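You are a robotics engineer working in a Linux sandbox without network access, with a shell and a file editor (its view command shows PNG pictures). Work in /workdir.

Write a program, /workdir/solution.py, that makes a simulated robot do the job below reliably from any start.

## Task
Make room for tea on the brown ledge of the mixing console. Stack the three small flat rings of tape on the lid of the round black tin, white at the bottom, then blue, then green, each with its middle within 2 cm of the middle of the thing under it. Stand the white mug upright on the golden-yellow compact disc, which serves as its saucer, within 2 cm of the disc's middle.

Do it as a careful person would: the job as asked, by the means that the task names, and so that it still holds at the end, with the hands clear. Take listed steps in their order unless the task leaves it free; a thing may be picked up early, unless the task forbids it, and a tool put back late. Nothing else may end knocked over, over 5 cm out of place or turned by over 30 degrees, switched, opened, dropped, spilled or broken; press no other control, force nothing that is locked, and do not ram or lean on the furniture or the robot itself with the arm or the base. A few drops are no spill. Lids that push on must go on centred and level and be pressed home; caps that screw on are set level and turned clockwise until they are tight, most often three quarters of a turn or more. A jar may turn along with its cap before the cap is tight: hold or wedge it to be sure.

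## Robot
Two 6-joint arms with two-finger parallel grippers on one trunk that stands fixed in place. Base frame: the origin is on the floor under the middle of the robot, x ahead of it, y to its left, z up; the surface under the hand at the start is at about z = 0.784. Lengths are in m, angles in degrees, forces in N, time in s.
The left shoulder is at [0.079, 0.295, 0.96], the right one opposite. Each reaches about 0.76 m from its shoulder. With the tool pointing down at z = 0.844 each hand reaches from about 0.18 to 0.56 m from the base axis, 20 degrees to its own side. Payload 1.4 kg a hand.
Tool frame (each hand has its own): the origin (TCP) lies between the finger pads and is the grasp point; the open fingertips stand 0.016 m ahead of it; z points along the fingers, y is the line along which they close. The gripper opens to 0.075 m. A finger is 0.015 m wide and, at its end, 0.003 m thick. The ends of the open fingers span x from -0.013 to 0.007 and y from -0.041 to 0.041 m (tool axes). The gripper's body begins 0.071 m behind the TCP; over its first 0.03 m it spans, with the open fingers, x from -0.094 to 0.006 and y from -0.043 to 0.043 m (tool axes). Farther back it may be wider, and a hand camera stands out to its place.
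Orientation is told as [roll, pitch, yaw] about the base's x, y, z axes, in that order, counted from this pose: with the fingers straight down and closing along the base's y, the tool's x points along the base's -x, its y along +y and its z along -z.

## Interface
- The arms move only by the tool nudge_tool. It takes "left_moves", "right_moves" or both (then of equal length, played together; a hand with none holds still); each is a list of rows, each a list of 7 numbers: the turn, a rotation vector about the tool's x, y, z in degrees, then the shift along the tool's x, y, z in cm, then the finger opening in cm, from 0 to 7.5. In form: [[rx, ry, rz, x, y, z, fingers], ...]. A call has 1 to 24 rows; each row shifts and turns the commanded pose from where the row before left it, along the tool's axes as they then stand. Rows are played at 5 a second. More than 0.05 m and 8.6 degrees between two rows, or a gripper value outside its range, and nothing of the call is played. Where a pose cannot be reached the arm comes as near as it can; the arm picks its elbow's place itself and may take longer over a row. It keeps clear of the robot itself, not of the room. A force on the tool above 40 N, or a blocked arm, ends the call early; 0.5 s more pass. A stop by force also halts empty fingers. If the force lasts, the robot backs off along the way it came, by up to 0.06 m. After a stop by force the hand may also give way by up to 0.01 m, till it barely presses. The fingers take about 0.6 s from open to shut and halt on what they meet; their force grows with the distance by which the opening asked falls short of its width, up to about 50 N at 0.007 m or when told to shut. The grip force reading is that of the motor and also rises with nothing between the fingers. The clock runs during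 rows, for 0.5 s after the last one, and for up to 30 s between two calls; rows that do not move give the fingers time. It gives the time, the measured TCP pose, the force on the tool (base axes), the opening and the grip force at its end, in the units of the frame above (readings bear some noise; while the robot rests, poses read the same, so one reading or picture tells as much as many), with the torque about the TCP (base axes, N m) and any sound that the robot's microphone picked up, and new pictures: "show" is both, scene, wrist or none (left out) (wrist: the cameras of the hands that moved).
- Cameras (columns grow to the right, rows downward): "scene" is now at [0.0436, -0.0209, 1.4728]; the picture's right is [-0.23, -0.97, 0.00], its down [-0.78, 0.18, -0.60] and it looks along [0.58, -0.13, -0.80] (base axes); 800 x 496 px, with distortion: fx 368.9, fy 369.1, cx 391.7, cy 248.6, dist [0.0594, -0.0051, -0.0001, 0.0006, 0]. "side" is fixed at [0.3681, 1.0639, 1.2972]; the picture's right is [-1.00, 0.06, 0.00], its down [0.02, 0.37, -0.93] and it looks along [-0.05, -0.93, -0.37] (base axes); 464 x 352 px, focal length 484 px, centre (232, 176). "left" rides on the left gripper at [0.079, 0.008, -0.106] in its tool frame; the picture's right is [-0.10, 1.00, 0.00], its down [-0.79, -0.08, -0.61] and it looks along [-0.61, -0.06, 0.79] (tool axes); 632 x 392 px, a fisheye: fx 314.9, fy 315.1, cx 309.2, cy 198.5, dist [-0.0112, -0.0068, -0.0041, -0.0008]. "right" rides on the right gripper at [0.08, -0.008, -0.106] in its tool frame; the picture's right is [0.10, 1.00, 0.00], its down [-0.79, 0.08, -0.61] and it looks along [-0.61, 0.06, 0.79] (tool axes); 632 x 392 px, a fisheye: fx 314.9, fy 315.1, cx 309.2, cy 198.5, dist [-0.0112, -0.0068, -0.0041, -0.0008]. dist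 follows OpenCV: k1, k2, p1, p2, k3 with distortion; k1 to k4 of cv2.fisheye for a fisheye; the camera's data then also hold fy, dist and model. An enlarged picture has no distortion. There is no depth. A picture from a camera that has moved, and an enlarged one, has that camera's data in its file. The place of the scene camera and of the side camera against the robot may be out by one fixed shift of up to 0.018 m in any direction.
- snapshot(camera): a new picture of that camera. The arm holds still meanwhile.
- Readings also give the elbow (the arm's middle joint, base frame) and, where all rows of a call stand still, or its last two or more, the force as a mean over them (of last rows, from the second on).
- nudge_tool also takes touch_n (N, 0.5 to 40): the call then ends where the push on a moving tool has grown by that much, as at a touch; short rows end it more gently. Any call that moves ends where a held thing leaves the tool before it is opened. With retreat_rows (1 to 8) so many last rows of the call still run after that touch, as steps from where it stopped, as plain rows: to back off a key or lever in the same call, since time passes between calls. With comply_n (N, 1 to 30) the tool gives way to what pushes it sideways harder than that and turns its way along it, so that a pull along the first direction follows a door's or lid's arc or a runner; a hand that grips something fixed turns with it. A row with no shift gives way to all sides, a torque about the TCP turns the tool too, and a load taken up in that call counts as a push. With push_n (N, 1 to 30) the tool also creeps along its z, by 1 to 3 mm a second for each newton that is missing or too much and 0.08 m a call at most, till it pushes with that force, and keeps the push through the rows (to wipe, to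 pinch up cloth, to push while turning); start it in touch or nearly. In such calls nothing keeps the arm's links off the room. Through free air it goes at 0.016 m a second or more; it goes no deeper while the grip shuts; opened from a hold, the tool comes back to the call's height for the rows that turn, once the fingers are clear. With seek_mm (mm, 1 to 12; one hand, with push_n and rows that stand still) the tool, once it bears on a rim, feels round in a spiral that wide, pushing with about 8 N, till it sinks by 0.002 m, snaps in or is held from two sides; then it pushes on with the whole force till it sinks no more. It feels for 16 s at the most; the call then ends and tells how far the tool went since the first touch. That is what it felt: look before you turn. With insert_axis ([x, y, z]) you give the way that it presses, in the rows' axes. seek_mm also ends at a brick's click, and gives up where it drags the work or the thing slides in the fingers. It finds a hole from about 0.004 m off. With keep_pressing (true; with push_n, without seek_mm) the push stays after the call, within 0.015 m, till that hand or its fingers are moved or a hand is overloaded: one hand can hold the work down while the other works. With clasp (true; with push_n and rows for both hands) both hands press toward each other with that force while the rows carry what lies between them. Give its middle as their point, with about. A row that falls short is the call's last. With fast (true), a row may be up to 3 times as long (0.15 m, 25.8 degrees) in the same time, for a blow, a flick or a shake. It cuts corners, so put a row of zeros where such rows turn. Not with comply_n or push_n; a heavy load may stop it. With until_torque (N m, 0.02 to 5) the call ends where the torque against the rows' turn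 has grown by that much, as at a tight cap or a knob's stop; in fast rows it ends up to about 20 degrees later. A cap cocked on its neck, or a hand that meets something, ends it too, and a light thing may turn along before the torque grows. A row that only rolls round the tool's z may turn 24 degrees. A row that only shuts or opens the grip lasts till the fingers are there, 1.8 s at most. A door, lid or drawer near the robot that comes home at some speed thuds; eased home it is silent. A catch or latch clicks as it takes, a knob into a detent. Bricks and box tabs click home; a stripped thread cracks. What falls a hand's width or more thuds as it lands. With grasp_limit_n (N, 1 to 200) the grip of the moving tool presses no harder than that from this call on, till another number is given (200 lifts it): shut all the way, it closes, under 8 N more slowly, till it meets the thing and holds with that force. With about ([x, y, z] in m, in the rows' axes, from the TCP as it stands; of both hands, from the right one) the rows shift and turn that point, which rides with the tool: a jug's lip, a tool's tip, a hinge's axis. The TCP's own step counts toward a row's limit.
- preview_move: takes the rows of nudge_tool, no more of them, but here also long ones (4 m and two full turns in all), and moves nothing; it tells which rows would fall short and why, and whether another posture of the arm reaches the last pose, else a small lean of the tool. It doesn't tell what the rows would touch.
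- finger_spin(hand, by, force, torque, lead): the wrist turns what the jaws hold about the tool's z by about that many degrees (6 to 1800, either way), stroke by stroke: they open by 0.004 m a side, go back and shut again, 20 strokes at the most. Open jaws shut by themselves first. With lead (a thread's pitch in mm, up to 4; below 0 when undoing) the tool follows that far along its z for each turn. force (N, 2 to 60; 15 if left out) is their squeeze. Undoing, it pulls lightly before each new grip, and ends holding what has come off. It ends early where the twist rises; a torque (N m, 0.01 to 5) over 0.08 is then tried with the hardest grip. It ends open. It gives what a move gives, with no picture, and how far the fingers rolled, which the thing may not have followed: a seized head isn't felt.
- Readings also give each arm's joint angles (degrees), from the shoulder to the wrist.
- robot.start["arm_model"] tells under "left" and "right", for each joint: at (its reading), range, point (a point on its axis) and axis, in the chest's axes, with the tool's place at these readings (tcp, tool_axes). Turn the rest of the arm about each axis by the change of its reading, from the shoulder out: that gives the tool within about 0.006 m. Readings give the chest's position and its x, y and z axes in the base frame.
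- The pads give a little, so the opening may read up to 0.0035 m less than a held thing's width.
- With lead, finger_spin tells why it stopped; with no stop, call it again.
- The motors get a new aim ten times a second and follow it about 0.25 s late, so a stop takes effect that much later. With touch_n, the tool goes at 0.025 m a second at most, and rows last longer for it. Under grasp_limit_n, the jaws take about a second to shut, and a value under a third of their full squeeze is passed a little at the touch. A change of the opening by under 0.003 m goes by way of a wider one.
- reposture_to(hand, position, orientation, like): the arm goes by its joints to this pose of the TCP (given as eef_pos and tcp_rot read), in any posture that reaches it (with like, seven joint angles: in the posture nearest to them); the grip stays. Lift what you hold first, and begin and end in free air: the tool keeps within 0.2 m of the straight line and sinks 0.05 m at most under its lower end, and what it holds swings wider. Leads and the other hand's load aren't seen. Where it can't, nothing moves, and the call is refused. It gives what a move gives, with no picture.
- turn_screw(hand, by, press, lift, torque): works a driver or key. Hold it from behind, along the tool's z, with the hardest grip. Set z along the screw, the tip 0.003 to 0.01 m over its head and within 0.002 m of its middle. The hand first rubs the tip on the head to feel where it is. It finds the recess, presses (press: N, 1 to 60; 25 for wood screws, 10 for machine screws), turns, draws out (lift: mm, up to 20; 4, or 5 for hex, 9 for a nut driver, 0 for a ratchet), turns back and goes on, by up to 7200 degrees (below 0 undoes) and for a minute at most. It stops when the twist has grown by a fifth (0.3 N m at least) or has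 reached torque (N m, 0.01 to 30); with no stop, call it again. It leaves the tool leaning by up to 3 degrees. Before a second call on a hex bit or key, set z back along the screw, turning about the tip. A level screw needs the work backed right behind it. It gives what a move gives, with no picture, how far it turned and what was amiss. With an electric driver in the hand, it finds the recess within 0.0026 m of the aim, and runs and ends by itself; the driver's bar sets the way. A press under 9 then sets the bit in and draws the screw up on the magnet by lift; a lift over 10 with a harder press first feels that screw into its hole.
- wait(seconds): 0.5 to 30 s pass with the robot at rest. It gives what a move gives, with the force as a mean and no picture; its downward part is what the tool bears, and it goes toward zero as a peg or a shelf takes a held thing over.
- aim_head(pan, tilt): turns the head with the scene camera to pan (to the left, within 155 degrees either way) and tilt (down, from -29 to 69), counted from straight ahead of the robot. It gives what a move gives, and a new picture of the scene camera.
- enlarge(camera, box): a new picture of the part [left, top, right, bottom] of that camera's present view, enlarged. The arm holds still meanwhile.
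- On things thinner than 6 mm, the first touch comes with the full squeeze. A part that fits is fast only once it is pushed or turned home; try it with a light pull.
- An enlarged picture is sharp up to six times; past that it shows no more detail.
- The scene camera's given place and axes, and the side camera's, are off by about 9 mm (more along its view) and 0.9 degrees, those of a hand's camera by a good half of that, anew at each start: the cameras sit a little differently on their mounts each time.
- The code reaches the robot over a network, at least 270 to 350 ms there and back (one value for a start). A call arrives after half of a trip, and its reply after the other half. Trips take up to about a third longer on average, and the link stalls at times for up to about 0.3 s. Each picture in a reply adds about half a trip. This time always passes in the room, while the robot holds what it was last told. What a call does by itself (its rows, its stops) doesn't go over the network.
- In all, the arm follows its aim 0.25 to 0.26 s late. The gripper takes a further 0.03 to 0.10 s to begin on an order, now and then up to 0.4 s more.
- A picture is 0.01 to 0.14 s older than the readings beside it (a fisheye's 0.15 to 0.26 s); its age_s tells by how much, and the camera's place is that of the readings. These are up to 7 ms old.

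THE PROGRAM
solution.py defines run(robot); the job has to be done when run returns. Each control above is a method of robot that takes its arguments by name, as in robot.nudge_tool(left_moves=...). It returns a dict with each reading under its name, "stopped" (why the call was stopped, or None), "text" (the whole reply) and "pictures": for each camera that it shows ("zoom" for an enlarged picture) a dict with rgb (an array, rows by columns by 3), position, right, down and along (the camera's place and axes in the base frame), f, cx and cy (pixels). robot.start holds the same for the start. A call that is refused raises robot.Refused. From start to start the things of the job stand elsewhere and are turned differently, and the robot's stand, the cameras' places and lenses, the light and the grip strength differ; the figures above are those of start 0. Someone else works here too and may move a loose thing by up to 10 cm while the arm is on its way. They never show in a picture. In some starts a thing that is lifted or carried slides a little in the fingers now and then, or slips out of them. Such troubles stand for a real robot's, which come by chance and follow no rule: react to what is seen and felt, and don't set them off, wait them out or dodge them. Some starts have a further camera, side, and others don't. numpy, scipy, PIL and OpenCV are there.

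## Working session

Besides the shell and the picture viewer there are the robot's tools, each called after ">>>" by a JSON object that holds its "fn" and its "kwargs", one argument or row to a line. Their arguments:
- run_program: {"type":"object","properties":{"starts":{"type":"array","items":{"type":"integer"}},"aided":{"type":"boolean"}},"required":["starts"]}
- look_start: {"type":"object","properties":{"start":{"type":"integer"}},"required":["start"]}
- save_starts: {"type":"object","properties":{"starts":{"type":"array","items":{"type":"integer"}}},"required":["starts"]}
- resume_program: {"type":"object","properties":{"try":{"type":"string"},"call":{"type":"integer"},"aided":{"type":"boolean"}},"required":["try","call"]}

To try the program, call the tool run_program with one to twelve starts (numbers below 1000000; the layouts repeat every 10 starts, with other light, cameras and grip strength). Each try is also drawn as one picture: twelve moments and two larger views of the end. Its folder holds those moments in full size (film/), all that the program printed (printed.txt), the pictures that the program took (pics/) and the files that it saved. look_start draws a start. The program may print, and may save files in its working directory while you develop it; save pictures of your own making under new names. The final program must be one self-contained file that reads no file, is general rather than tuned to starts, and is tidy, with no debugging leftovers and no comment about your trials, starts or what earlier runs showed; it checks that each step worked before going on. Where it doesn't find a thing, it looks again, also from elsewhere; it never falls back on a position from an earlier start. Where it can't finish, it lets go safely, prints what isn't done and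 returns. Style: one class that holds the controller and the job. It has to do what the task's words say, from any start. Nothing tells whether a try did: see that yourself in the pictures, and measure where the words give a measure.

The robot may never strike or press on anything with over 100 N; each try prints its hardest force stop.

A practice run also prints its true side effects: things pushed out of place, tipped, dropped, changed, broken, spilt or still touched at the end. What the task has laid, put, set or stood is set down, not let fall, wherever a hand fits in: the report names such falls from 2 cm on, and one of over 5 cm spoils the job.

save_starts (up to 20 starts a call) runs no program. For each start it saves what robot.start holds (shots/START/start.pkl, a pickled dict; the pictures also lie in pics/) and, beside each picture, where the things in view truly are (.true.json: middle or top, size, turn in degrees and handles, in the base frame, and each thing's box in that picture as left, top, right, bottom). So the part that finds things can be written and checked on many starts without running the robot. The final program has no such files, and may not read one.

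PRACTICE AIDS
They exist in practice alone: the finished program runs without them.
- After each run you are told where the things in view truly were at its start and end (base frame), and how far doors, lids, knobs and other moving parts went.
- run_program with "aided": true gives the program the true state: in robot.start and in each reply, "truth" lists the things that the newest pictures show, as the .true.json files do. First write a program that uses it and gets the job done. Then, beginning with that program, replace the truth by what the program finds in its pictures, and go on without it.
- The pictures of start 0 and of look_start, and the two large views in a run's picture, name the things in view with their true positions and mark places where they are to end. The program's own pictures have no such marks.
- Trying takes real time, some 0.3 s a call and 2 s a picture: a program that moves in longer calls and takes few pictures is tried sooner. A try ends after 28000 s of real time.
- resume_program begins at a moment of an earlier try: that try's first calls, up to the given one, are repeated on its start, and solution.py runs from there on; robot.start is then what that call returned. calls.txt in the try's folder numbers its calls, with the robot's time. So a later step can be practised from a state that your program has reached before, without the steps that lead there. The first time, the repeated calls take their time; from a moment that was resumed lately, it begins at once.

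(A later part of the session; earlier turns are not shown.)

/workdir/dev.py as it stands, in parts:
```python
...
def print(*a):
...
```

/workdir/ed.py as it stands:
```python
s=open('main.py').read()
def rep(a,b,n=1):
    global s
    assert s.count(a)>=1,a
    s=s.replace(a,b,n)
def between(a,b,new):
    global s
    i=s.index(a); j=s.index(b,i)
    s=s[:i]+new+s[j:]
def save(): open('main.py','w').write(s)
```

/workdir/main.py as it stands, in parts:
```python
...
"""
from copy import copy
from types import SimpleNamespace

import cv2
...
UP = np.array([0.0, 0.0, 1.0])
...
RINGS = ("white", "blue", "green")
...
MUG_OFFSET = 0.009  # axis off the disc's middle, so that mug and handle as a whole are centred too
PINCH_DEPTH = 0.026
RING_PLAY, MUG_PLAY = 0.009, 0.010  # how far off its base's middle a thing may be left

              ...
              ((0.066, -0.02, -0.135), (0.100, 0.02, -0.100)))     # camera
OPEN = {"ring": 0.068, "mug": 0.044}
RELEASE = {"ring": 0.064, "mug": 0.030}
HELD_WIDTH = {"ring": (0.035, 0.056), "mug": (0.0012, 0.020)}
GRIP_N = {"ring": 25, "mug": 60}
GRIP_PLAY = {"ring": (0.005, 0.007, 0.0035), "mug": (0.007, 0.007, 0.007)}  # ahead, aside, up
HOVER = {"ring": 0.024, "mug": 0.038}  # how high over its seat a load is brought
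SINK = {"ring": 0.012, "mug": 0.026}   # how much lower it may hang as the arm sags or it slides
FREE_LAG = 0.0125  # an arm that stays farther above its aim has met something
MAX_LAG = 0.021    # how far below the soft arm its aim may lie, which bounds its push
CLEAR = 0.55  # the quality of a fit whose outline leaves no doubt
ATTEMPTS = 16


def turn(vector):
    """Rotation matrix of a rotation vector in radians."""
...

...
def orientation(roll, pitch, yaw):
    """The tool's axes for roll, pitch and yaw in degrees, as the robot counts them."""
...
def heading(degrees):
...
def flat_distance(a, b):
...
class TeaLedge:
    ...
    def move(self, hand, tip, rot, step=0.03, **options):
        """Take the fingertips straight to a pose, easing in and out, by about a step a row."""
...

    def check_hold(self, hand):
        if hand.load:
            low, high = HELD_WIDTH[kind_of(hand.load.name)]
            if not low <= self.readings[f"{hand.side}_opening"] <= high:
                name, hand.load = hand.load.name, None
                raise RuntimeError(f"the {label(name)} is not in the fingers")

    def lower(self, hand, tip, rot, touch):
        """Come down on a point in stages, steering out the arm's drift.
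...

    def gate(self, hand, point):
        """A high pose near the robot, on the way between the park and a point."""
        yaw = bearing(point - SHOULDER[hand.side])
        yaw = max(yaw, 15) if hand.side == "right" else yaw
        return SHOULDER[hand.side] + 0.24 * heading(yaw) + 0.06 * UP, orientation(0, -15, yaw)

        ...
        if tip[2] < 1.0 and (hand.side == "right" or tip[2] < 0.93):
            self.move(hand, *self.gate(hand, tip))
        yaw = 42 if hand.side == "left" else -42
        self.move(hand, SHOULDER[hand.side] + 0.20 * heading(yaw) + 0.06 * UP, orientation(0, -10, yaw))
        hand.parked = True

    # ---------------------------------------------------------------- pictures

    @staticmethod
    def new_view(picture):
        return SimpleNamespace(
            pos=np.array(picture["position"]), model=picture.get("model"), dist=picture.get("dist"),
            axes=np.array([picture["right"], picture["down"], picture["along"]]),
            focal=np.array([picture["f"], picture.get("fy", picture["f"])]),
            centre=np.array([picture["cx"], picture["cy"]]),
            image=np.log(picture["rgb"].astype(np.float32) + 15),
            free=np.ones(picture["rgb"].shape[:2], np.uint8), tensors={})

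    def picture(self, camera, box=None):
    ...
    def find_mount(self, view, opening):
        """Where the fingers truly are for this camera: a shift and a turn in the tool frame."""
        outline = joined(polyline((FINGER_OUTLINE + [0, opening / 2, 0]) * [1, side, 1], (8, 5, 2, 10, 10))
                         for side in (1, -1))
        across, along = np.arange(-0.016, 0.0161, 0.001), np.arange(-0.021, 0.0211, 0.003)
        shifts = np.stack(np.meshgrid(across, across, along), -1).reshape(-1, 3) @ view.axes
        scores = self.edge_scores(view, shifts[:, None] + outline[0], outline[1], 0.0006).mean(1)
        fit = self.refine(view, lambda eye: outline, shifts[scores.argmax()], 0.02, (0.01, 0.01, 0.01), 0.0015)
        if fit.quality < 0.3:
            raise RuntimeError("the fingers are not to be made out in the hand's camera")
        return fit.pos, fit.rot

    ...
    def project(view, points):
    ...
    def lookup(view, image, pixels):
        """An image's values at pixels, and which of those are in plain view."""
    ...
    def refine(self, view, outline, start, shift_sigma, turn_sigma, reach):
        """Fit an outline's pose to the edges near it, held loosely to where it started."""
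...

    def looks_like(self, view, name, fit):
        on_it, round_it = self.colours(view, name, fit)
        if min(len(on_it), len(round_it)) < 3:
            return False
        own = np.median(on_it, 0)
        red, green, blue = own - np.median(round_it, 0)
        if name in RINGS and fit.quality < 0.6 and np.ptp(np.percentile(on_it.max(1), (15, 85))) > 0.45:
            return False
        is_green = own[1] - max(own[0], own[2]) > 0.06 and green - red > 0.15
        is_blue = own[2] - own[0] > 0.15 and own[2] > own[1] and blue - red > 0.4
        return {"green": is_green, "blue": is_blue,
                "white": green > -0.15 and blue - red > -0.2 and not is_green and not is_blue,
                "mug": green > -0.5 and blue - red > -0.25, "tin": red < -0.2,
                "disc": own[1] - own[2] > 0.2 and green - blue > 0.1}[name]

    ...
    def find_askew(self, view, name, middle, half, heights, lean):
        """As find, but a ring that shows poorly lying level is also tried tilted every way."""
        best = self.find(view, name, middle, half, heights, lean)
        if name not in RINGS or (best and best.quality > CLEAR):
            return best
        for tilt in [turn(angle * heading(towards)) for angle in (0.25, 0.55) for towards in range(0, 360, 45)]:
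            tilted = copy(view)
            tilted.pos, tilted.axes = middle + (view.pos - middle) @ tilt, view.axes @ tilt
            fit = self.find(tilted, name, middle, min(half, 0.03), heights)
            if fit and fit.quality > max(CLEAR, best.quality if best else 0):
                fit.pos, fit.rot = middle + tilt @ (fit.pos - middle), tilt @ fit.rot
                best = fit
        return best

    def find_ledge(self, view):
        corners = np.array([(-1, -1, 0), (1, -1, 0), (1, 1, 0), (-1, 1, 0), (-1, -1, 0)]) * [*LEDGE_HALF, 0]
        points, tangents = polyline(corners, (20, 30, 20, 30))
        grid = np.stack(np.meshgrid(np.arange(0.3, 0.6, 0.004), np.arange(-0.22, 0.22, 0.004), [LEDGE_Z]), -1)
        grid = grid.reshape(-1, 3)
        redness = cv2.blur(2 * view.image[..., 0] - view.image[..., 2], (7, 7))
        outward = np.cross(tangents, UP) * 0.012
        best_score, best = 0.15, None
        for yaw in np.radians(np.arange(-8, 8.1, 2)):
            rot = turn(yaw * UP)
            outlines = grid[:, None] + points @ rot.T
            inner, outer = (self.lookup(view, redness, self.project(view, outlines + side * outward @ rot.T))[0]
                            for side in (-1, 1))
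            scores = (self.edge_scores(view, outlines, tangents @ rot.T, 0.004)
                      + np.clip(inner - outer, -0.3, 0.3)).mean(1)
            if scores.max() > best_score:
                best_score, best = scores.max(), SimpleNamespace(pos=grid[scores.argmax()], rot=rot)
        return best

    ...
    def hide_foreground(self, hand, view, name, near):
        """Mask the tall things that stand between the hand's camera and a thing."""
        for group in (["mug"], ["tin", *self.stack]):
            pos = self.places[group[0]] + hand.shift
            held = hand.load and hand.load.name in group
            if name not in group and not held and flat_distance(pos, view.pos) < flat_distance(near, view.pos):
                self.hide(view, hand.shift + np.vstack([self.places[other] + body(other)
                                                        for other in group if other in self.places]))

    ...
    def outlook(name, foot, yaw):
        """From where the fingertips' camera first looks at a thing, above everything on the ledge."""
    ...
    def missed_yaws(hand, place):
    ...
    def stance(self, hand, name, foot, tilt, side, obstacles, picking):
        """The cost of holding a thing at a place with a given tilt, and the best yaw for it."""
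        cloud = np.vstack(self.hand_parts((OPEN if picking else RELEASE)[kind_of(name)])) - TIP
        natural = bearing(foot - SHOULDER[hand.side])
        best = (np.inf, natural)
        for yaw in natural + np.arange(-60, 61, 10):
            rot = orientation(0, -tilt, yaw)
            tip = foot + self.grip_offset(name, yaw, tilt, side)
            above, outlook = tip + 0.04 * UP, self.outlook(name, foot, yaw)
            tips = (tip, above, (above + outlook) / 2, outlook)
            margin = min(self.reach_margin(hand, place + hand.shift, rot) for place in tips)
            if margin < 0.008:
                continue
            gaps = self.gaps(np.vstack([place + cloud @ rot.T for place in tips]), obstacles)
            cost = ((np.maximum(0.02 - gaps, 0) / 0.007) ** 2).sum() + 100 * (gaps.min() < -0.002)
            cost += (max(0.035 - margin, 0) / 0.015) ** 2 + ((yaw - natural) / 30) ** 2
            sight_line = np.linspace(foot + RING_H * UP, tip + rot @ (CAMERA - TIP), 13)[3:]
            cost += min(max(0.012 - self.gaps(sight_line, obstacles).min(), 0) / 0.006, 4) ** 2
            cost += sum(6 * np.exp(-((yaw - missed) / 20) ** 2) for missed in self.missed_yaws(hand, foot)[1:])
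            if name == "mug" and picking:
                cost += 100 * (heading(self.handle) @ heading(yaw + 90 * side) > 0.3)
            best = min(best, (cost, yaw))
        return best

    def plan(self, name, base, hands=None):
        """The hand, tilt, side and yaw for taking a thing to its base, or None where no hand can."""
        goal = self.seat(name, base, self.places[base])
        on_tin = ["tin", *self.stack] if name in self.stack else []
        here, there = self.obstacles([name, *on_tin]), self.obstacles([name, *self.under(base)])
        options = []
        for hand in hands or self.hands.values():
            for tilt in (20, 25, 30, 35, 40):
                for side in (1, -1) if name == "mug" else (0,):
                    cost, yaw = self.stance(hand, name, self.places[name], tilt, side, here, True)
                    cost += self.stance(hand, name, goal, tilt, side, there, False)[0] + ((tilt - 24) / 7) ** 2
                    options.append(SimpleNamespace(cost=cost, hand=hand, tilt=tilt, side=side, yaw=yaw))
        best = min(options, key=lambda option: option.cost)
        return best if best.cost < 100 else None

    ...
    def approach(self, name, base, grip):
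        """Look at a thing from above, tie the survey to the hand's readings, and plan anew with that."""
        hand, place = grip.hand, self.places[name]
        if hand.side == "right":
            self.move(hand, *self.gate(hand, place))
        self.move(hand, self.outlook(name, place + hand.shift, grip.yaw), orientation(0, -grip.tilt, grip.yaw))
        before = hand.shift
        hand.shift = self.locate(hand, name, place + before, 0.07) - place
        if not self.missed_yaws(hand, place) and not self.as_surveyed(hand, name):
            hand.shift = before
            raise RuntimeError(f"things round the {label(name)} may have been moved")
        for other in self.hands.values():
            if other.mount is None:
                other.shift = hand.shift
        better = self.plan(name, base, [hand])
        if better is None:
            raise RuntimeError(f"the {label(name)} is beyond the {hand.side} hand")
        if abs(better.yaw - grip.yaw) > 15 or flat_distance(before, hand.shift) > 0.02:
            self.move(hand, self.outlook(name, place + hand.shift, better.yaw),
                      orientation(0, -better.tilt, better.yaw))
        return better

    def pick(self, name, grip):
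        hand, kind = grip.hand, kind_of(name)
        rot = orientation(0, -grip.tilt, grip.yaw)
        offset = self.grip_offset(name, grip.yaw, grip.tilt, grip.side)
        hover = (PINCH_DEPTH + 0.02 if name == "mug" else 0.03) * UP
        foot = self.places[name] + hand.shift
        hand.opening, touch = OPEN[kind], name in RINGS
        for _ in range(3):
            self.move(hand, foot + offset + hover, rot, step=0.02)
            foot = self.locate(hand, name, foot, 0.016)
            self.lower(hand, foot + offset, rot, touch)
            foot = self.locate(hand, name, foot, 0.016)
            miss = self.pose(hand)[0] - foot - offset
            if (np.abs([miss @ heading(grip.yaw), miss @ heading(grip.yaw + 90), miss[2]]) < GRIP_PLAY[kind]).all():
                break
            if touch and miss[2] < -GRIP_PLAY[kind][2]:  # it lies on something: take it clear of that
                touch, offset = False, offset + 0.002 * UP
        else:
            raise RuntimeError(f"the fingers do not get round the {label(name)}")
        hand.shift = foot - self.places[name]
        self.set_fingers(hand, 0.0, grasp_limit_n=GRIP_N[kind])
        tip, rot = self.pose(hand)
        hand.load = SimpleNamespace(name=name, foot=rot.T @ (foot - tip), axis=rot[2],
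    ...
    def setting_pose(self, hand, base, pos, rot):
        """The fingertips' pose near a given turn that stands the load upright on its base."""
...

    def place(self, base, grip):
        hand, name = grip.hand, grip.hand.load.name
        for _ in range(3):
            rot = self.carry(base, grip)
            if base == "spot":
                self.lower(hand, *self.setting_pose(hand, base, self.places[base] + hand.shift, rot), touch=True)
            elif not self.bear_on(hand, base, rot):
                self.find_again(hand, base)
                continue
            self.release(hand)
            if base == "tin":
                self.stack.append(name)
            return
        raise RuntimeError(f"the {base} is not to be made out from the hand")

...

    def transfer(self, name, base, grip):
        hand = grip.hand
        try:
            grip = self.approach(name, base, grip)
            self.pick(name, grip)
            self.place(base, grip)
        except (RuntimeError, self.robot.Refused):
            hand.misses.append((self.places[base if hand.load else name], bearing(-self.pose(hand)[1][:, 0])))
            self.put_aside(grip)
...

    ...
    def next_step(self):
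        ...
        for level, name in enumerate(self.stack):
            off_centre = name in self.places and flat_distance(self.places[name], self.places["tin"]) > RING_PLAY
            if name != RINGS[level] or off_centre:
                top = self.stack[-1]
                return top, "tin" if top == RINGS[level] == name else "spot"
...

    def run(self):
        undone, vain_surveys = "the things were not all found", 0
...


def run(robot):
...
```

```bash
cd /workdir && awk '{ if (length($0)>110) print FILENAME": "FNR": "length($0) }' main.py; python -m pyflakes main.py 2>&1 | head; python - <<'E'
import ast,re
src=open('main.py').read(); t=ast.parse(src)
names=set()
for n in ast.walk(t):
    if isinstance(n,ast.FunctionDef): names.add(n.name)
for n in t.body:
    if isinstance(n,ast.Assign):
        for x in ast.walk(n):
            if isinstance(x,ast.Name) and isinstance(x.ctx,ast.Store): names.add(x.id)
for k in sorted(names):
    if len(re.findall(r'\b'+k+r'\b',src))<2: print('unused',k)
for f in ast.walk(t):
    if isinstance(f,ast.FunctionDef):
        st={x.id for x in ast.walk(f) if isinstance(x,ast.Name) and isinstance(x.ctx,ast.Store)}|{a.arg for a in f.args.args}
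        ld={x.id for x in ast.walk(f) if isinstance(x,ast.Name) and isinstance(x.ctx,ast.Load)}
        if st-ld-{'_'}: print(f.name,'unused local',st-ld-{'_'})
        if not ast.get_docstring(f): print('nodoc',f.name,f.end_lineno-f.lineno+1)
E
grep -h -m1 -o "ledge \[.*" runs/014_*/trace.txt | cut -c1-40
```

```text
main.py: 314: 111
main.py: 518: 112
main.py: 538: 112
main.py: 673: 111
main.py: 790: 111
main.py: 806: 111
main.py: 862: 111
main.py: 892: 116
main.py: 974: 113
main.py: 1025: 113
python3.13: No module named pyflakes
unused __init__
nodoc turn_of 2
nodoc heading 2
nodoc bearing 2
nodoc flat_distance 2
nodoc joined 2
nodoc kind_of 2
nodoc label 2
nodoc run 2
nodoc __init__ 9
nodoc new_hand 10
nodoc read_pose 3
nodoc play 4
nodoc set_fingers 3
nodoc check_hold 6
nodoc rise 4
gate unused local {'self'}
nodoc new_view 8
nodoc picture 5
nodoc project 12
nodoc pixels_per_metre 2
nodoc directions 4
nodoc looks_like 14
nodoc find_ledge 18
nodoc ledge_box 4
nodoc missed_yaws 2
nodoc locate 5
nodoc pick 30
nodoc release 3
nodoc place 14
nodoc transfer 10
nodoc run 20
ledge [424.  20. 786.] -2 (10.1s)
ledge [392. -80. 786.] 0 (11.4s)
ledge [460. -48. 786.] 0 (11.6s)
ledge [516.   4. 786.] 0 (11.6s)
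ledge [384. -32. 786.] 0 (11.2s)
ledge [428. -36. 786.] 0 (9.1s)
ledge [376.  24. 786.] 0 (9.2s)
ledge [452. -32. 786.] 0 (9.4s)
ledge [464.  24. 786.] 0 (9.2s)
ledge [496. -36. 786.] 0 (9.9s)
```

```bash
cd /workdir && cat > e2.py <<'E'
from ed import *
rep('''        fit = self.refine(view, lambda eye: outline, shifts[scores.argmax()], 0.02, (0.01, 0.01, 0.01), 0.0015)
''','''        fit = self.refine(view, lambda eye: outline, shifts[scores.argmax()], 0.02, (0.01,) * 3, 0.0015)
''')
rep('''        for tilt in [turn(angle * heading(towards)) for angle in (0.25, 0.55) for towards in range(0, 360, 45)]:
            tilted = copy(view)
''','''        for angle, towards in product((0.25, 0.55), range(0, 360, 45)):
            tilt, tilted = turn(angle * heading(towards)), copy(view)
''')
rep('''from copy import copy
''','''from copy import copy
from itertools import product
''')
rep('''            inner, outer = (self.lookup(view, redness, self.project(view, outlines + side * outward @ rot.T))[0]
                            for side in (-1, 1))
''','''            inner, outer = (self.lookup(view, redness, self.project(view, outlines + aside @ rot.T))[0]
                            for aside in (-outward, outward))
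''')
rep('''            if name not in group and not held and flat_distance(pos, view.pos) < flat_distance(near, view.pos):
''','''            in_front = flat_distance(pos, view.pos) < flat_distance(near, view.pos)
            if in_front and not held and name not in group:
''')
rep('''            cost += sum(6 * np.exp(-((yaw - missed) / 20) ** 2) for missed in self.missed_yaws(hand, foot)[1:])
''','''            cost += sum(6 * np.exp(-((yaw - tried) / 20) ** 2) for tried in self.missed_yaws(hand, foot)[1:])
''')
rep('''                    cost += self.stance(hand, name, goal, tilt, side, there, False)[0] + ((tilt - 24) / 7) ** 2
''','''                    cost += self.stance(hand, name, goal, tilt, side, there, False)[0]
                    cost += ((tilt - 24) / 7) ** 2
''')
rep('''        self.move(hand, self.outlook(name, place + hand.shift, grip.yaw), orientation(0, -grip.tilt, grip.yaw))
''','''        self.move(hand, self.outlook(name, place + hand.shift, grip.yaw),
                  orientation(0, -grip.tilt, grip.yaw))
''')
rep('''            if (np.abs([miss @ heading(grip.yaw), miss @ heading(grip.yaw + 90), miss[2]]) < GRIP_PLAY[kind]).all():
''','''            if (np.abs([heading(grip.yaw), heading(grip.yaw + 90), UP] @ miss) < GRIP_PLAY[kind]).all():
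''')
rep('''                self.lower(hand, *self.setting_pose(hand, base, self.places[base] + hand.shift, rot), touch=True)
            elif''','''                spot = self.places[base] + hand.shift
                self.lower(hand, *self.setting_pose(hand, base, spot, rot), touch=True)
            elif''')
rep('''            off_centre = name in self.places and flat_distance(self.places[name], self.places["tin"]) > RING_PLAY
            if name != RINGS[level] or off_centre:
''','''            offset = flat_distance(self.places[name], self.places["tin"]) if name in self.places else 0.0
            if name != RINGS[level] or offset > RING_PLAY:
''')
def doc(sig,text):
    rep(sig+'\n',sig+'\n        """'+text+'"""\n')
doc('    def check_hold(self, hand):','Make sure by the fingers\' opening that the load is still between them.')
doc('    def looks_like(self, view, name, fit):','Whether the colours at a fitted outline, and round it, are those of the named thing.')
doc('    def find_ledge(self, view):','The middle and turn of the brown ledge, or None where the picture does not show it.')
doc('    def pick(self, name, grip):','Take a ring across its rim or the mug by its wall, once the fingers are seen to be round it.')
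doc('    def place(self, base, grip):','Carry the load to its base, following one that was moved, and let go when it stands.')
doc('    def transfer(self, name, base, grip):','One step of the job. Where it fails, the hand is left empty.')
doc('    def run(self):','Survey and take the next step, over and over, till a survey shows the job done.')
rep('''    def gate(self, hand, point):
''','''    @staticmethod
    def gate(hand, point):
''')
rep('''GRIP_PLAY = {''','''GRIP_PLAY = {''')
rep('''PINCH_DEPTH = 0.026
''','''PINCH_DEPTH = 0.026  # how far below the mug's lip the fingertips go
''')
rep('''OPEN = {"ring": 0.068, "mug": 0.044}
''','''
# The handling of each kind of thing.
OPEN = {"ring": 0.068, "mug": 0.044}
''')
rep('''FREE_LAG = 0.0125''','''
FREE_LAG = 0.0125''')
rep('''CLEAR = 0.55  # the''','''CLEAR = 0.55       # the''')
rep('''ATTEMPTS = 16
''','''ATTEMPTS = 16      # steps in all, those that fail included
''')
rep("SimpleNamespace(cost=cost","SimpleNamespace(cost=cost")
save()
E
python e2.py && awk '{ if (length($0)>110) print FILENAME": "FNR": "length($0) }' main.py; for s in 100 104; do echo $s; done | OMP_NUM_THREADS=1 xargs -P 2 -I{} sh -c 'python replay.py 14 {} > /tmp/rq_{}.txt 2>&1'; for s in 100 104; do diff <(sed 's/([0-9.]*s)//' /tmp/rp_$s.txt) <(sed 's/([0-9.]*s)//' /tmp/rq_$s.txt) && echo same $s; done; sed -n 1,76p main.py
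```

```text
same 100
same 104
"""Stack three tape rings on a tin, then stand a mug on a compact disc.

The head camera surveys the ledge before and after every step. Each grasp and
each setting down is guided by the hand's own camera, which fits the known
outline of the thing to the picture and so measures both where the thing is and
how the hand truly leans. Lengths are in metres, in the robot's base frame.
"""
from copy import copy
from itertools import product
from types import SimpleNamespace

import cv2
import numpy as np
from scipy.ndimage import maximum_filter
from scipy.spatial.transform import Rotation

UP = np.array([0.0, 0.0, 1.0])

# The things of the job. A thing's place is the middle of its foot.
RINGS = ("white", "blue", "green")
RING_R, RING_HOLE_R, RING_H = 0.0258, 0.0128, 0.007
RADIUS = dict.fromkeys(RINGS, RING_R) | {"tin": 0.0468, "disc": 0.0597, "mug": 0.039}
HEIGHT = dict.fromkeys(RINGS, RING_H) | {"tin": 0.030, "disc": 0.001, "mug": 0.095}
MUG_WALL = 0.004
MUG_HANDLE = np.array([(0.050, 0.079), (0.060, 0.078), (0.068, 0.072), (0.072, 0.062),
                       (0.070, 0.050), (0.063, 0.040), (0.053, 0.031)])  # radius, height
MUG_OFFSET = 0.009  # axis off the disc's middle, so that mug and handle as a whole are centred too
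PINCH_DEPTH = 0.026  # how far below the mug's lip the fingertips go
RING_PLAY, MUG_PLAY = 0.009, 0.010  # how far off its base's middle a thing may be left

# The console, seen from the middle of its ledge: x, y, half sizes, turn, bottom, top.
LEDGE_Z = 0.786
LEDGE_HALF = np.array([0.100, 0.2885])
FURNITURE = (
    (-0.140, 0.000, 0.035, 0.600, 0, -0.1, 0.006),    # armrest
    (0.000, 0.600, 0.100, 0.290, 0, -0.1, 0.008),     # keys and trackpad
    (0.000, -0.320, 0.300, 0.025, 0, -0.1, 0.025),    # side cheek
    (0.185, 0.278, 0.055, 0.035, 0, -0.1, 0.060),     # volume controller
    (0.430, 0.000, 0.200, 0.600, 0, -0.1, 0.070),     # equaliser
    (0.125, -0.350, 0.180, 0.125, 42, 0.140, 0.195),  # laptop on its stand
)

# The robot. Hand measures are in the tool frame, y counted from a finger's inner face.
SHOULDER = {"left": np.array([0.06, 0.30, 0.96]), "right": np.array([0.06, -0.30, 0.96])}
UPPER_ARM, FOREARM, WRIST_LINK = 0.264, 0.252, 0.074
WRIST = np.array([-0.044, 0.0, -0.1664])
CAMERA = np.array([0.080, 0.0, -0.106])
TIP = np.array([0.0055, 0.0, 0.0152])  # the fingers' lowest corner when the hand leans forward
FINGER_OUTLINE = np.array([(-0.020, 0, -0.001), (-0.0055, 0, 0.0148), (0.005, 0, 0.0152),
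                           (0.0058, 0.0024, 0.0152), (0.0049, 0.0077, -0.0103),
                           (0.0016, 0.0198, -0.0335)])
FINGER_SECTIONS = ((0.0152, -0.006, 0.0025), (0.002, -0.018, 0.0055), (-0.010, -0.033, 0.008),
                   (-0.022, -0.050, 0.015), (-0.034, -0.070, 0.023), (-0.043, -0.094, 0.032),
                   (-0.060, -0.094, 0.032))  # z, front x, thickness
HAND_BOXES = (((-0.094, -0.05, -0.085), (0.006, 0.05, -0.060)),    # rail
              ((-0.094, -0.03, -0.140), (-0.014, 0.03, -0.085)),   # motor
              ((-0.150, -0.04, -0.200), (-0.014, 0.04, -0.130)),   # wrist
              ((-0.014, -0.01, -0.130), (0.070, 0.01, -0.115)),    # camera stalk
              ((0.066, -0.02, -0.135), (0.100, 0.02, -0.100)))     # camera

# The handling of each kind of thing.
OPEN = {"ring": 0.068, "mug": 0.044}
RELEASE = {"ring": 0.064, "mug": 0.030}
HELD_WIDTH = {"ring": (0.035, 0.056), "mug": (0.0012, 0.020)}
GRIP_N = {"ring": 25, "mug": 60}
GRIP_PLAY = {"ring": (0.005, 0.007, 0.0035), "mug": (0.007, 0.007, 0.007)}  # ahead, aside, up
HOVER = {"ring": 0.024, "mug": 0.038}  # how high over its seat a load is brought
SINK = {"ring": 0.012, "mug": 0.026}   # how much lower it may hang as the arm sags or it slides

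FREE_LAG = 0.0125  # an arm that stays farther above its aim has met something
MAX_LAG = 0.021    # how far below the soft arm its aim may lie, which bounds its push
CLEAR = 0.55       # the quality of a fit whose outline leaves no doubt
ATTEMPTS = 16      # steps in all, those that fail included


def turn(vector):
```

```bash
cd /workdir && cp main.py solution.py && cp main.py main_v5.py && python -c "import ast;ast.parse(open('solution.py').read())" && grep -n -E "open\(|pickle|truth|print\(" solution.py; wc -l solution.py; ls runs | tail -3
```

```text
1057:                    print("Done: the rings are stacked on the tin and the mug stands on the disc.")
1065:                print(f"Trouble: {trouble}.")
1069:        print(f"Not done: {undone}.")
1073 solution.py
014_start107
014_start108
014_start109
```

>>> {"fn": "run_program", "kwargs": {
  "starts": [210,311,412,513,614,715,816,917,1018,1119,1222,1327]
}}

```text
start 210: the program ran to its end; ended at 271 s after 129 calls; force stops 0; side effects: none; picture: runs/015_start210/film.png
truly, at the start (base frame, m): splicing tape middle [0.471, 0.234, 0.789], turned -42.0 degrees; drum damper tin middle [0.475, 0.13, 0.801], turned -90.0 degrees; splicing tape middle [0.366, 0.209, 0.789], turned 131.0 degrees; splicing tape middle [0.405, 0.031, 0.789], turned -65.0 degrees; mug middle [0.513, -0.012, 0.834], turned -90.0 degrees; blank disc middle [0.407, -0.187, 0.787], turned 31.0 degrees; shift button middle [0.36, 0.334, 0.789], slid to -0.0 (shut 0.0, open 0.002); trackpad middle [0.432, 0.422, 0.79], turned -91.0 degrees; volume controller cut button middle [0.591, 0.289, 0.828], slid to -0.0 (shut 0.0, open 0.002); volume controller trim knob middle [0.631, 0.289, 0.841], turned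 to 162.0 degrees (shut 0.0, open 270.0); mono button middle [0.559, 0.39, 0.792], slid to -0.0 (shut 0.0, open 0.002); volume controller middle [0.624, 0.289, 0.818], turned -90.0 degrees; number pad key middle [0.386, 0.512, 0.791], slid to -0.0 (shut 0.0, open 0.002); number pad key middle [0.405, 0.512, 0.791], slid to -0.0 (shut 0.0, open 0.002); number pad key middle [0.424, 0.512, 0.791], slid to -0.0 (shut 0.0, open 0.002); number pad key middle [0.443, 0.512, 0.791], slid to -0.0 (shut 0.0, open 0.002)
truly, at the end (base frame, m): splicing tape middle [0.477, 0.128, 0.819], turned -54.0 degrees; drum damper tin middle [0.475, 0.129, 0.801], turned -90.0 degrees; splicing tape middle [0.478, 0.128, 0.826], turned 106.0 degrees; splicing tape middle [0.477, 0.128, 0.833], turned -71.0 degrees; mug middle [0.405, -0.195, 0.835], turned -120.0 degrees; blank disc middle [0.407, -0.187, 0.787], turned 31.0 degrees; shift button middle [0.36, 0.334, 0.789], slid to -0.0 (shut 0.0, open 0.002); number pad key middle [0.386, 0.512, 0.791], slid to -0.0 (shut 0.0, open 0.002); number pad key middle [0.386, 0.53, 0.791], slid to -0.0 (shut 0.0, open 0.002); number pad key middle [0.405, 0.512, 0.791], slid to -0.0 (shut 0.0, open 0.002); number pad key middle [0.386, 0.549, 0.791], slid to -0.0 (shut 0.0, open 0.002); number pad key middle [0.405, 0.53, 0.791], slid to -0.0 (shut 0.0, open 0.002); number pad key middle [0.386, 0.568, 0.791], slid to -0.0 (shut 0.0, open 0.002); trackpad middle [0.432, 0.422, 0.79], turned -91.0 degrees; number pad key middle [0.405, 0.549, 0.791], slid to -0.0 (shut 0.0, open 0.002); number pad key middle [0.424, 0.512, 0.791], slid to -0.0 (shut 0.0, open 0.002)
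truly, parts that move: shift button slides from 0 (shut) to 2 (open) mm: -0 at the start, -0 to -0 on the way, -0 at the end; volume controller cut button slides from 0 (shut) to 2 (open) mm: -0 at the start, -0 to -0 on the way, -0 at the end; volume controller trim knob turns from 0 (shut) to 270 (open) degrees: 162 at the start, 162 to 162 on the way, 162 at the end; mono button slides from 0 (shut) to 2 (open) mm: -0 at the start, -0 to -0 on the way, -0 at the end; number pad key slides from 0 (shut) to 2 (open) mm: -0 at the start, -0 to -0 on the way, -0 at the end; talkback button slides from 0 (shut) to 2 (open) mm: -0 at the start, -0 to -0 on the way, -0 at the end; dim button slides from 0 (shut) to 2 (open) mm: -0 at the start, -0 to -0 on the way, -0 at the end; loop button slides from 0 (shut) to 2 (open) mm: -0 at the start, -0 to -0 on the way, -0 at the end
Trouble: the mug is no longer where it was.
Trouble: things round the mug may have been moved.
Done: the rings are stacked on the tin and the mug stands on the disc.

start 311: the program ran to its end; ended at 264 s after 129 calls; force stops 0; side effects: none; picture: runs/015_start311/film.png
truly, at the start (base frame, m): splicing tape middle [0.395, 0.127, 0.789], turned 119.0 degrees; drum damper tin middle [0.424, -0.079, 0.801], turned 90.0 degrees; splicing tape middle [0.349, 0.031, 0.789], turned 19.0 degrees; splicing tape middle [0.317, -0.094, 0.789], turned 11.0 degrees; mug middle [0.433, -0.198, 0.833], turned -90.0 degrees; blank disc middle [0.39, -0.309, 0.787], turned -90.0 degrees; number pad key middle [0.336, 0.412, 0.791], slid to -0.0 (shut 0.0, open 0.002); number pad key middle [0.336, 0.43, 0.791], slid to -0.0 (shut 0.0, open 0.002); number pad key middle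 [0.336, 0.449, 0.791], slid to -0.0 (shut 0.0, open 0.002); number pad key middle [0.355, 0.412, 0.791], slid to -0.0 (shut 0.0, open 0.002); number pad key middle [0.355, 0.43, 0.791], slid to -0.0 (shut 0.0, open 0.002); number pad key middle [0.336, 0.468, 0.791], slid to -0.0 (shut 0.0, open 0.002); number pad key middle [0.355, 0.449, 0.791], slid to -0.0 (shut 0.0, open 0.002); number pad key middle [0.374, 0.412, 0.791], slid to -0.0 (shut 0.0, open 0.002); number pad key middle [0.374, 0.43, 0.791], slid to -0.0 (shut 0.0, open 0.002); number pad key middle [0.355, 0.468, 0.791], slid to -0.0 (shut 0.0, open 0.002)
truly, at the end (base frame, m): splicing tape middle [0.424, -0.079, 0.819], turned 75.0 degrees; drum damper tin middle [0.424, -0.079, 0.801], turned 90.0 degrees; splicing tape middle [0.425, -0.079, 0.826], turned 7.0 degrees; splicing tape middle [0.425, -0.078, 0.833], turned -28.0 degrees; mug middle [0.391, -0.319, 0.835], turned -102.0 degrees; blank disc middle [0.39, -0.309, 0.787], turned -90.0 degrees; number pad key middle [0.336, 0.43, 0.791], slid to -0.0 (shut 0.0, open 0.002); number pad key middle [0.336, 0.412, 0.791], slid to -0.0 (shut 0.0, open 0.002); number pad key middle [0.336, 0.449, 0.791], slid to -0.0 (shut 0.0, open 0.002); number pad key middle [0.336, 0.468, 0.791], slid to -0.0 (shut 0.0, open 0.002); number pad key middle [0.355, 0.43, 0.791], slid to -0.0 (shut 0.0, open 0.002); east key middle [0.336, 0.494, 0.791], slid to -0.0 (shut 0.0, open 0.002); number pad key middle [0.355, 0.412, 0.791], slid to -0.0 (shut 0.0, open 0.002); number pad key middle [0.355, 0.449, 0.791], slid to -0.0 (shut 0.0, open 0.002); number pad key middle [0.355, 0.468, 0.791], slid to -0.0 (shut 0.0, open 0.002); south key middle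 [0.336, 0.513, 0.791], slid to -0.0 (shut 0.0, open 0.002)
truly, parts that move: number pad key slides from 0 (shut) to 2 (open) mm: -0 at the start, -0 to -0 on the way, -0 at the end; east key slides from 0 (shut) to 2 (open) mm: -0 at the start, -0 to -0 on the way, -0 at the end; south key slides from 0 (shut) to 2 (open) mm: -0 at the start, -0 to -0 on the way, -0 at the end; shift button slides from 0 (shut) to 2 (open) mm: -0 at the start, -0 to -0 on the way, -0 at the end; volume controller cut button slides from 0 (shut) to 2 (open) mm: -0 at the start, -0 to -0 on the way, -0 at the end; talkback button slides from 0 (shut) to 2 (open) mm: -0 at the start, -0 to -0 on the way, -0 at the end; mono button slides from 0 (shut) to 2 (open) mm: -0 at the start, -0 to -0 on the way, -0 at the end; volume controller trim knob turns from 0 (shut) to 270 (open) degrees: 162 at the start, 162 to 162 on the way, 162 at the end
Trouble: things round the white ring may have been moved.
Trouble: the white ring is no longer where it was.
Done: the rings are stacked on the tin and the mug stands on the disc.

start 412: the program ran to its end; ended at 257 s after 128 calls; force stops 0; side effects: none; picture: runs/015_start412/film.png
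truly, at the start (base frame, m): splicing tape middle [0.465, 0.193, 0.789], turned 70.0 degrees; drum damper tin middle [0.475, 0.097, 0.801], turned -90.0 degrees; splicing tape middle [0.373, 0.151, 0.789], turned -72.0 degrees; splicing tape middle [0.39, -0.028, 0.789], turned 147.0 degrees; mug middle [0.515, -0.029, 0.834], turned -90.0 degrees; blank disc middle [0.401, -0.208, 0.787], turned 28.0 degrees; number pad key middle [0.386, 0.48, 0.791], slid to -0.0 (shut 0.0, open 0.002); number pad key middle [0.386, 0.462, 0.791], slid to -0.0 (shut 0.0, open 0.002); number pad key middle [0.386, 0.499, 0.791], slid to -0.0 (shut 0.0, open 0.002); number pad key middle [0.386, 0.518, 0.791], slid to -0.0 (shut 0.0, open 0.002); east key middle [0.386, 0.544, 0.791], slid to -0.0 (shut 0.0, open 0.002); number pad key middle [0.405, 0.48, 0.791], slid to -0.0 (shut 0.0, open 0.002); number pad key middle [0.405, 0.462, 0.791], slid to -0.0 (shut 0.0, open 0.002); number pad key middle [0.405, 0.499, 0.791], slid to -0.0 (shut 0.0, open 0.002); number pad key middle [0.405, 0.518, 0.791], slid to -0.0 (shut 0.0, open 0.002); south key middle [0.386, 0.563, 0.791], slid to -0.0 (shut 0.0, open 0.002)
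truly, at the end (base frame, m): splicing tape middle [0.477, 0.095, 0.819], turned 89.0 degrees; drum damper tin middle [0.474, 0.095, 0.801], turned -90.0 degrees; splicing tape middle [0.478, 0.094, 0.826], turned -98.0 degrees; splicing tape middle [0.475, 0.096, 0.833], turned 135.0 degrees; mug middle [0.393, -0.218, 0.835], turned -118.0 degrees; blank disc middle [0.401, -0.208, 0.787], turned 28.0 degrees; number pad key middle [0.386, 0.462, 0.791], slid to -0.0 (shut 0.0, open 0.002); number pad key middle [0.386, 0.48, 0.791], slid to -0.0 (shut 0.0, open 0.002); number pad key middle [0.386, 0.499, 0.791], slid to -0.0 (shut 0.0, open 0.002); number pad key middle [0.386, 0.518, 0.791], slid to -0.0 (shut 0.0, open 0.002); number pad key middle [0.405, 0.462, 0.791], slid to -0.0 (shut 0.0, open 0.002); number pad key middle [0.405, 0.48, 0.791], slid to -0.0 (shut 0.0, open 0.002); number pad key middle [0.405, 0.499, 0.791], slid to -0.0 (shut 0.0, open 0.002); east key middle [0.386, 0.544, 0.791], slid to -0.0 (shut 0.0, open 0.002); number pad key middle [0.405, 0.518, 0.791], slid to -0.0 (shut 0.0, open 0.002); shift button middle [0.36, 0.284, 0.789], slid to -0.0 (shut 0.0, open 0.002)
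truly, parts that move: number pad key slides from 0 (shut) to 2 (open) mm: -0 at the start, -0 to -0 on the way, -0 at the end; east key slides from 0 (shut) to 2 (open) mm: -0 at the start, -0 to -0 on the way, -0 at the end; south key slides from 0 (shut) to 2 (open) mm: -0 at the start, -0 to -0 on the way, -0 at the end; shift button slides from 0 (shut) to 2 (open) mm: -0 at the start, -0 to -0 on the way, -0 at the end; volume controller cut button slides from 0 (shut) to 2 (open) mm: -0 at the start, -0 to -0 on the way, -0 at the end; talkback button slides from 0 (shut) to 2 (open) mm: -0 at the start, -0 to -0 on the way, -0 at the end; mono button slides from 0 (shut) to 2 (open) mm: -0 at the start, -0 to -0 on the way, -0 at the end; volume controller trim knob turns from 0 (shut) to 270 (open) degrees: 162 at the start, 162 to 162 on the way, 162 at the end
Trouble: the blue ring is no longer where it was.
Done: the rings are stacked on the tin and the mug stands on the disc.

start 513: the program ran to its end; ended at 265 s after 130 calls; force stops 0; side effects: none; picture: runs/015_start513/film.png
truly, at the start (base frame, m): splicing tape middle [0.542, 0.182, 0.789], turned 55.0 degrees; drum damper tin middle [0.547, 0.048, 0.801], turned 86.0 degrees; splicing tape middle [0.447, 0.124, 0.789], turned 5.0 degrees; splicing tape middle [0.42, -0.077, 0.789], turned 115.0 degrees; mug middle [0.562, -0.087, 0.834], turned -90.0 degrees; blank disc middle [0.49, -0.189, 0.787], turned -90.0 degrees; number pad key middle [0.436, 0.512, 0.791], slid to -0.0 (shut 0.0, open 0.002); number pad key middle [0.436, 0.53, 0.791], slid to -0.0 (shut 0.0, open 0.002); shift button middle [0.41, 0.334, 0.789], slid to -0.0 (shut 0.0, open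 0.002); number pad key middle [0.436, 0.549, 0.791], slid to -0.0 (shut 0.0, open 0.002); number pad key middle [0.455, 0.512, 0.791], slid to -0.0 (shut 0.0, open 0.002); number pad key middle [0.455, 0.53, 0.791], slid to -0.0 (shut 0.0, open 0.002); number pad key middle [0.436, 0.568, 0.791], slid to -0.0 (shut 0.0, open 0.002); number pad key middle [0.455, 0.549, 0.791], slid to -0.0 (shut 0.0, open 0.002); number pad key middle [0.474, 0.512, 0.791], slid to -0.0 (shut 0.0, open 0.002); east key middle [0.436, 0.594, 0.791], slid to -0.0 (shut 0.0, open 0.002)
truly, at the end (base frame, m): splicing tape middle [0.547, 0.046, 0.82], turned 36.0 degrees; drum damper tin middle [0.546, 0.048, 0.801], turned 86.0 degrees; splicing tape middle [0.548, 0.046, 0.827], turned 2.0 degrees; splicing tape middle [0.55, 0.046, 0.834], turned 107.0 degrees; mug middle [0.486, -0.199, 0.835], turned -106.0 degrees; blank disc middle [0.49, -0.189, 0.787], turned -90.0 degrees; shift button middle [0.41, 0.334, 0.789], slid to -0.0 (shut 0.0, open 0.002); number pad key middle [0.436, 0.512, 0.791], slid to -0.0 (shut 0.0, open 0.002); number pad key middle [0.436, 0.53, 0.791], slid to -0.0 (shut 0.0, open 0.002); number pad key middle [0.436, 0.549, 0.791], slid to -0.0 (shut 0.0, open 0.002); number pad key middle [0.455, 0.512, 0.791], slid to -0.0 (shut 0.0, open 0.002); number pad key middle [0.455, 0.53, 0.791], slid to -0.0 (shut 0.0, open 0.002); number pad key middle [0.436, 0.568, 0.791], slid to -0.0 (shut 0.0, open 0.002); trackpad middle [0.482, 0.422, 0.79], turned -91.0 degrees; number pad key middle [0.455, 0.549, 0.791], slid to -0.0 (shut 0.0, open 0.002); number pad key middle [0.474, 0.512, 0.791], slid to -0.0 (shut 0.0, open 0.002)
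truly, parts that move: number pad key slides from 0 (shut) to 2 (open) mm: -0 at the start, -0 to -0 on the way, -0 at the end; shift button slides from 0 (shut) to 2 (open) mm: -0 at the start, -0 to -0 on the way, -0 at the end; east key slides from 0 (shut) to 2 (open) mm: -0 at the start, -0 to -0 on the way, -0 at the end; volume controller cut button slides from 0 (shut) to 2 (open) mm: -0 at the start, -0 to -0 on the way, -0 at the end; talkback button slides from 0 (shut) to 2 (open) mm: -0 at the start, -0 to -0 on the way, -0 at the end; volume controller trim knob turns from 0 (shut) to 270 (open) degrees: 162 at the start, 162 to 162 on the way, 162 at the end; mono button slides from 0 (shut) to 2 (open) mm: -0 at the start, -0 to -0 on the way, -0 at the end; dim button slides from 0 (shut) to 2 (open) mm: -0 at the start, -0 to -0 on the way, -0 at the end
Trouble: the white ring is no longer where it was.
Done: the rings are stacked on the tin and the mug stands on the disc.

start 614: the program ran to its end; ended at 250 s after 124 calls; force stops 0; side effects: none; picture: runs/015_start614/film.png
truly, at the start (base frame, m): splicing tape middle [0.424, 0.228, 0.789], turned -179.0 degrees; drum damper tin middle [0.427, 0.03, 0.801], turned 90.0 degrees; splicing tape middle [0.355, 0.141, 0.789], turned 22.0 degrees; splicing tape middle [0.333, 0.023, 0.789], turned -5.0 degrees; mug middle [0.42, -0.118, 0.833], turned -90.0 degrees; blank disc middle [0.379, -0.263, 0.787], turned -168.0 degrees; shift button middle [0.31, 0.284, 0.789], slid to -0.0 (shut 0.0, open 0.002); volume controller cut button middle [0.541, 0.239, 0.828], slid to -0.0 (shut 0.0, open 0.002); trackpad middle [0.382, 0.372, 0.79], turned -91.0 degrees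; talkback button middle [0.528, 0.282, 0.796], slid to -0.0 (shut 0.0, open 0.002); laptop middle [0.535, -0.385, 0.944], turned -137.0 degrees; volume controller trim knob middle [0.581, 0.239, 0.841], turned to 162.0 degrees (shut 0.0, open 270.0); volume controller middle [0.574, 0.239, 0.818], turned -90.0 degrees; mono button middle [0.509, 0.34, 0.792], slid to -0.0 (shut 0.0, open 0.002); equaliser bass b gain knob middle [0.643, -0.124, 0.836], turned to 135.0 degrees (shut 0.0, open 270.0); equaliser mid b gain knob middle [0.643, -0.165, 0.836], turned to 135.0 degrees (shut 0.0, open 270.0)
truly, at the end (base frame, m): splicing tape middle [0.426, 0.024, 0.819], turned -176.0 degrees; drum damper tin middle [0.424, 0.025, 0.801], turned 90.0 degrees; splicing tape middle [0.425, 0.024, 0.826], turned 13.0 degrees; splicing tape middle [0.425, 0.025, 0.833], turned -26.0 degrees; mug middle [0.383, -0.271, 0.835], turned -78.0 degrees; blank disc middle [0.379, -0.263, 0.787], turned -168.0 degrees; number pad key middle [0.336, 0.462, 0.791], slid to -0.0 (shut 0.0, open 0.002); number pad key middle [0.336, 0.48, 0.791], slid to -0.0 (shut 0.0, open 0.002); number pad key middle [0.336, 0.499, 0.791], slid to -0.0 (shut 0.0, open 0.002); number pad key middle [0.355, 0.462, 0.791], slid to -0.0 (shut 0.0, open 0.002); number pad key middle [0.336, 0.518, 0.791], slid to -0.0 (shut 0.0, open 0.002); number pad key middle [0.355, 0.48, 0.791], slid to -0.0 (shut 0.0, open 0.002); number pad key middle [0.355, 0.499, 0.791], slid to -0.0 (shut 0.0, open 0.002); number pad key middle [0.374, 0.462, 0.791], slid to -0.0 (shut 0.0, open 0.002); number pad key middle [0.355, 0.518, 0.791], slid to -0.0 (shut 0.0, open 0.002); east key middle [0.336, 0.544, 0.791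], slid to -0.0 (shut 0.0, open 0.002)
truly, parts that move: shift button slides from 0 (shut) to 2 (open) mm: -0 at the start, -0 to -0 on the way, -0 at the end; volume controller cut button slides from 0 (shut) to 2 (open) mm: -0 at the start, -0 to -0 on the way, -0 at the end; talkback button slides from 0 (shut) to 2 (open) mm: -0 at the start, -0 to -0 on the way, -0 at the end; volume controller trim knob turns from 0 (shut) to 270 (open) degrees: 162 at the start, 162 to 162 on the way, 162 at the end; mono button slides from 0 (shut) to 2 (open) mm: -0 at the start, -0 to -0 on the way, -0 at the end; equaliser bass b gain knob turns from 0 (shut) to 270 (open) degrees: 135 at the start, 135 to 135 on the way, 135 at the end; equaliser mid b gain knob turns from 0 (shut) to 270 (open) degrees: 135 at the start, 135 to 135 on the way, 135 at the end; number pad key slides from 0 (shut) to 2 (open) mm: -0 at the start, -0 to -0 on the way, -0 at the end
Done: the rings are stacked on the tin and the mug stands on the disc.

start 715: the program ran to its end; ended at 230 s after 118 calls; force stops 0; side effects: none; picture: runs/015_start715/film.png
truly, at the start (base frame, m): splicing tape middle [0.489, 0.135, 0.789], turned -58.0 degrees; drum damper tin middle [0.428, -0.011, 0.801], turned -85.0 degrees; splicing tape middle [0.371, 0.109, 0.789], turned 82.0 degrees; splicing tape middle [0.398, -0.129, 0.789], turned -70.0 degrees; mug middle [0.521, -0.182, 0.835], turned -90.0 degrees; blank disc middle [0.44, -0.241, 0.787], turned -90.0 degrees; number pad key middle [0.386, 0.462, 0.791], slid to -0.0 (shut 0.0, open 0.002); number pad key middle [0.386, 0.48, 0.791], slid to -0.0 (shut 0.0, open 0.002); number pad key middle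 [0.386, 0.499, 0.791], slid to -0.0 (shut 0.0, open 0.002); number pad key middle [0.405, 0.462, 0.791], slid to -0.0 (shut 0.0, open 0.002); number pad key middle [0.405, 0.48, 0.791], slid to -0.0 (shut 0.0, open 0.002); number pad key middle [0.386, 0.518, 0.791], slid to -0.0 (shut 0.0, open 0.002); number pad key middle [0.405, 0.499, 0.791], slid to -0.0 (shut 0.0, open 0.002); number pad key middle [0.424, 0.462, 0.791], slid to -0.0 (shut 0.0, open 0.002); number pad key middle [0.405, 0.518, 0.791], slid to -0.0 (shut 0.0, open 0.002); number pad key middle [0.424, 0.48, 0.791], slid to -0.0 (shut 0.0, open 0.002)
truly, at the end (base frame, m): splicing tape middle [0.429, -0.012, 0.819], turned -77.0 degrees; drum damper tin middle [0.428, -0.011, 0.801], turned -84.0 degrees; splicing tape middle [0.428, -0.012, 0.826], turned 54.0 degrees; splicing tape middle [0.429, -0.011, 0.833], turned -69.0 degrees; mug middle [0.436, -0.249, 0.835], turned -107.0 degrees; blank disc middle [0.44, -0.241, 0.787], turned -90.0 degrees; number pad key middle [0.386, 0.462, 0.791], slid to -0.0 (shut 0.0, open 0.002); number pad key middle [0.386, 0.48, 0.791], slid to -0.0 (shut 0.0, open 0.002); number pad key middle [0.386, 0.499, 0.791], slid to -0.0 (shut 0.0, open 0.002); number pad key middle [0.386, 0.518, 0.791], slid to -0.0 (shut 0.0, open 0.002); number pad key middle [0.405, 0.462, 0.791], slid to -0.0 (shut 0.0, open 0.002); number pad key middle [0.405, 0.48, 0.791], slid to -0.0 (shut 0.0, open 0.002); number pad key middle [0.405, 0.499, 0.791], slid to -0.0 (shut 0.0, open 0.002); east key middle [0.386, 0.544, 0.791], slid to -0.0 (shut 0.0, open 0.002); number pad key middle [0.405, 0.518, 0.791], slid to -0.0 (shut 0.0, open 0.002); shift button middle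 [0.36, 0.284, 0.789], slid to -0.0 (shut 0.0, open 0.002)
truly, parts that move: number pad key slides from 0 (shut) to 2 (open) mm: -0 at the start, -0 to -0 on the way, -0 at the end; east key slides from 0 (shut) to 2 (open) mm: -0 at the start, -0 to -0 on the way, -0 at the end; shift button slides from 0 (shut) to 2 (open) mm: -0 at the start, -0 to -0 on the way, -0 at the end; volume controller cut button slides from 0 (shut) to 2 (open) mm: -0 at the start, -0 to -0 on the way, -0 at the end; talkback button slides from 0 (shut) to 2 (open) mm: -0 at the start, -0 to -0 on the way, -0 at the end; volume controller trim knob turns from 0 (shut) to 270 (open) degrees: 162 at the start, 162 to 162 on the way, 162 at the end; mono button slides from 0 (shut) to 2 (open) mm: -0 at the start, -0 to -0 on the way, -0 at the end; dim button slides from 0 (shut) to 2 (open) mm: -0 at the start, -0 to -0 on the way, -0 at the end
Done: the rings are stacked on the tin and the mug stands on the disc.

start 816: the program ran to its end; ended at 238 s after 117 calls; force stops 0; side effects: none; picture: runs/015_start816/film.png
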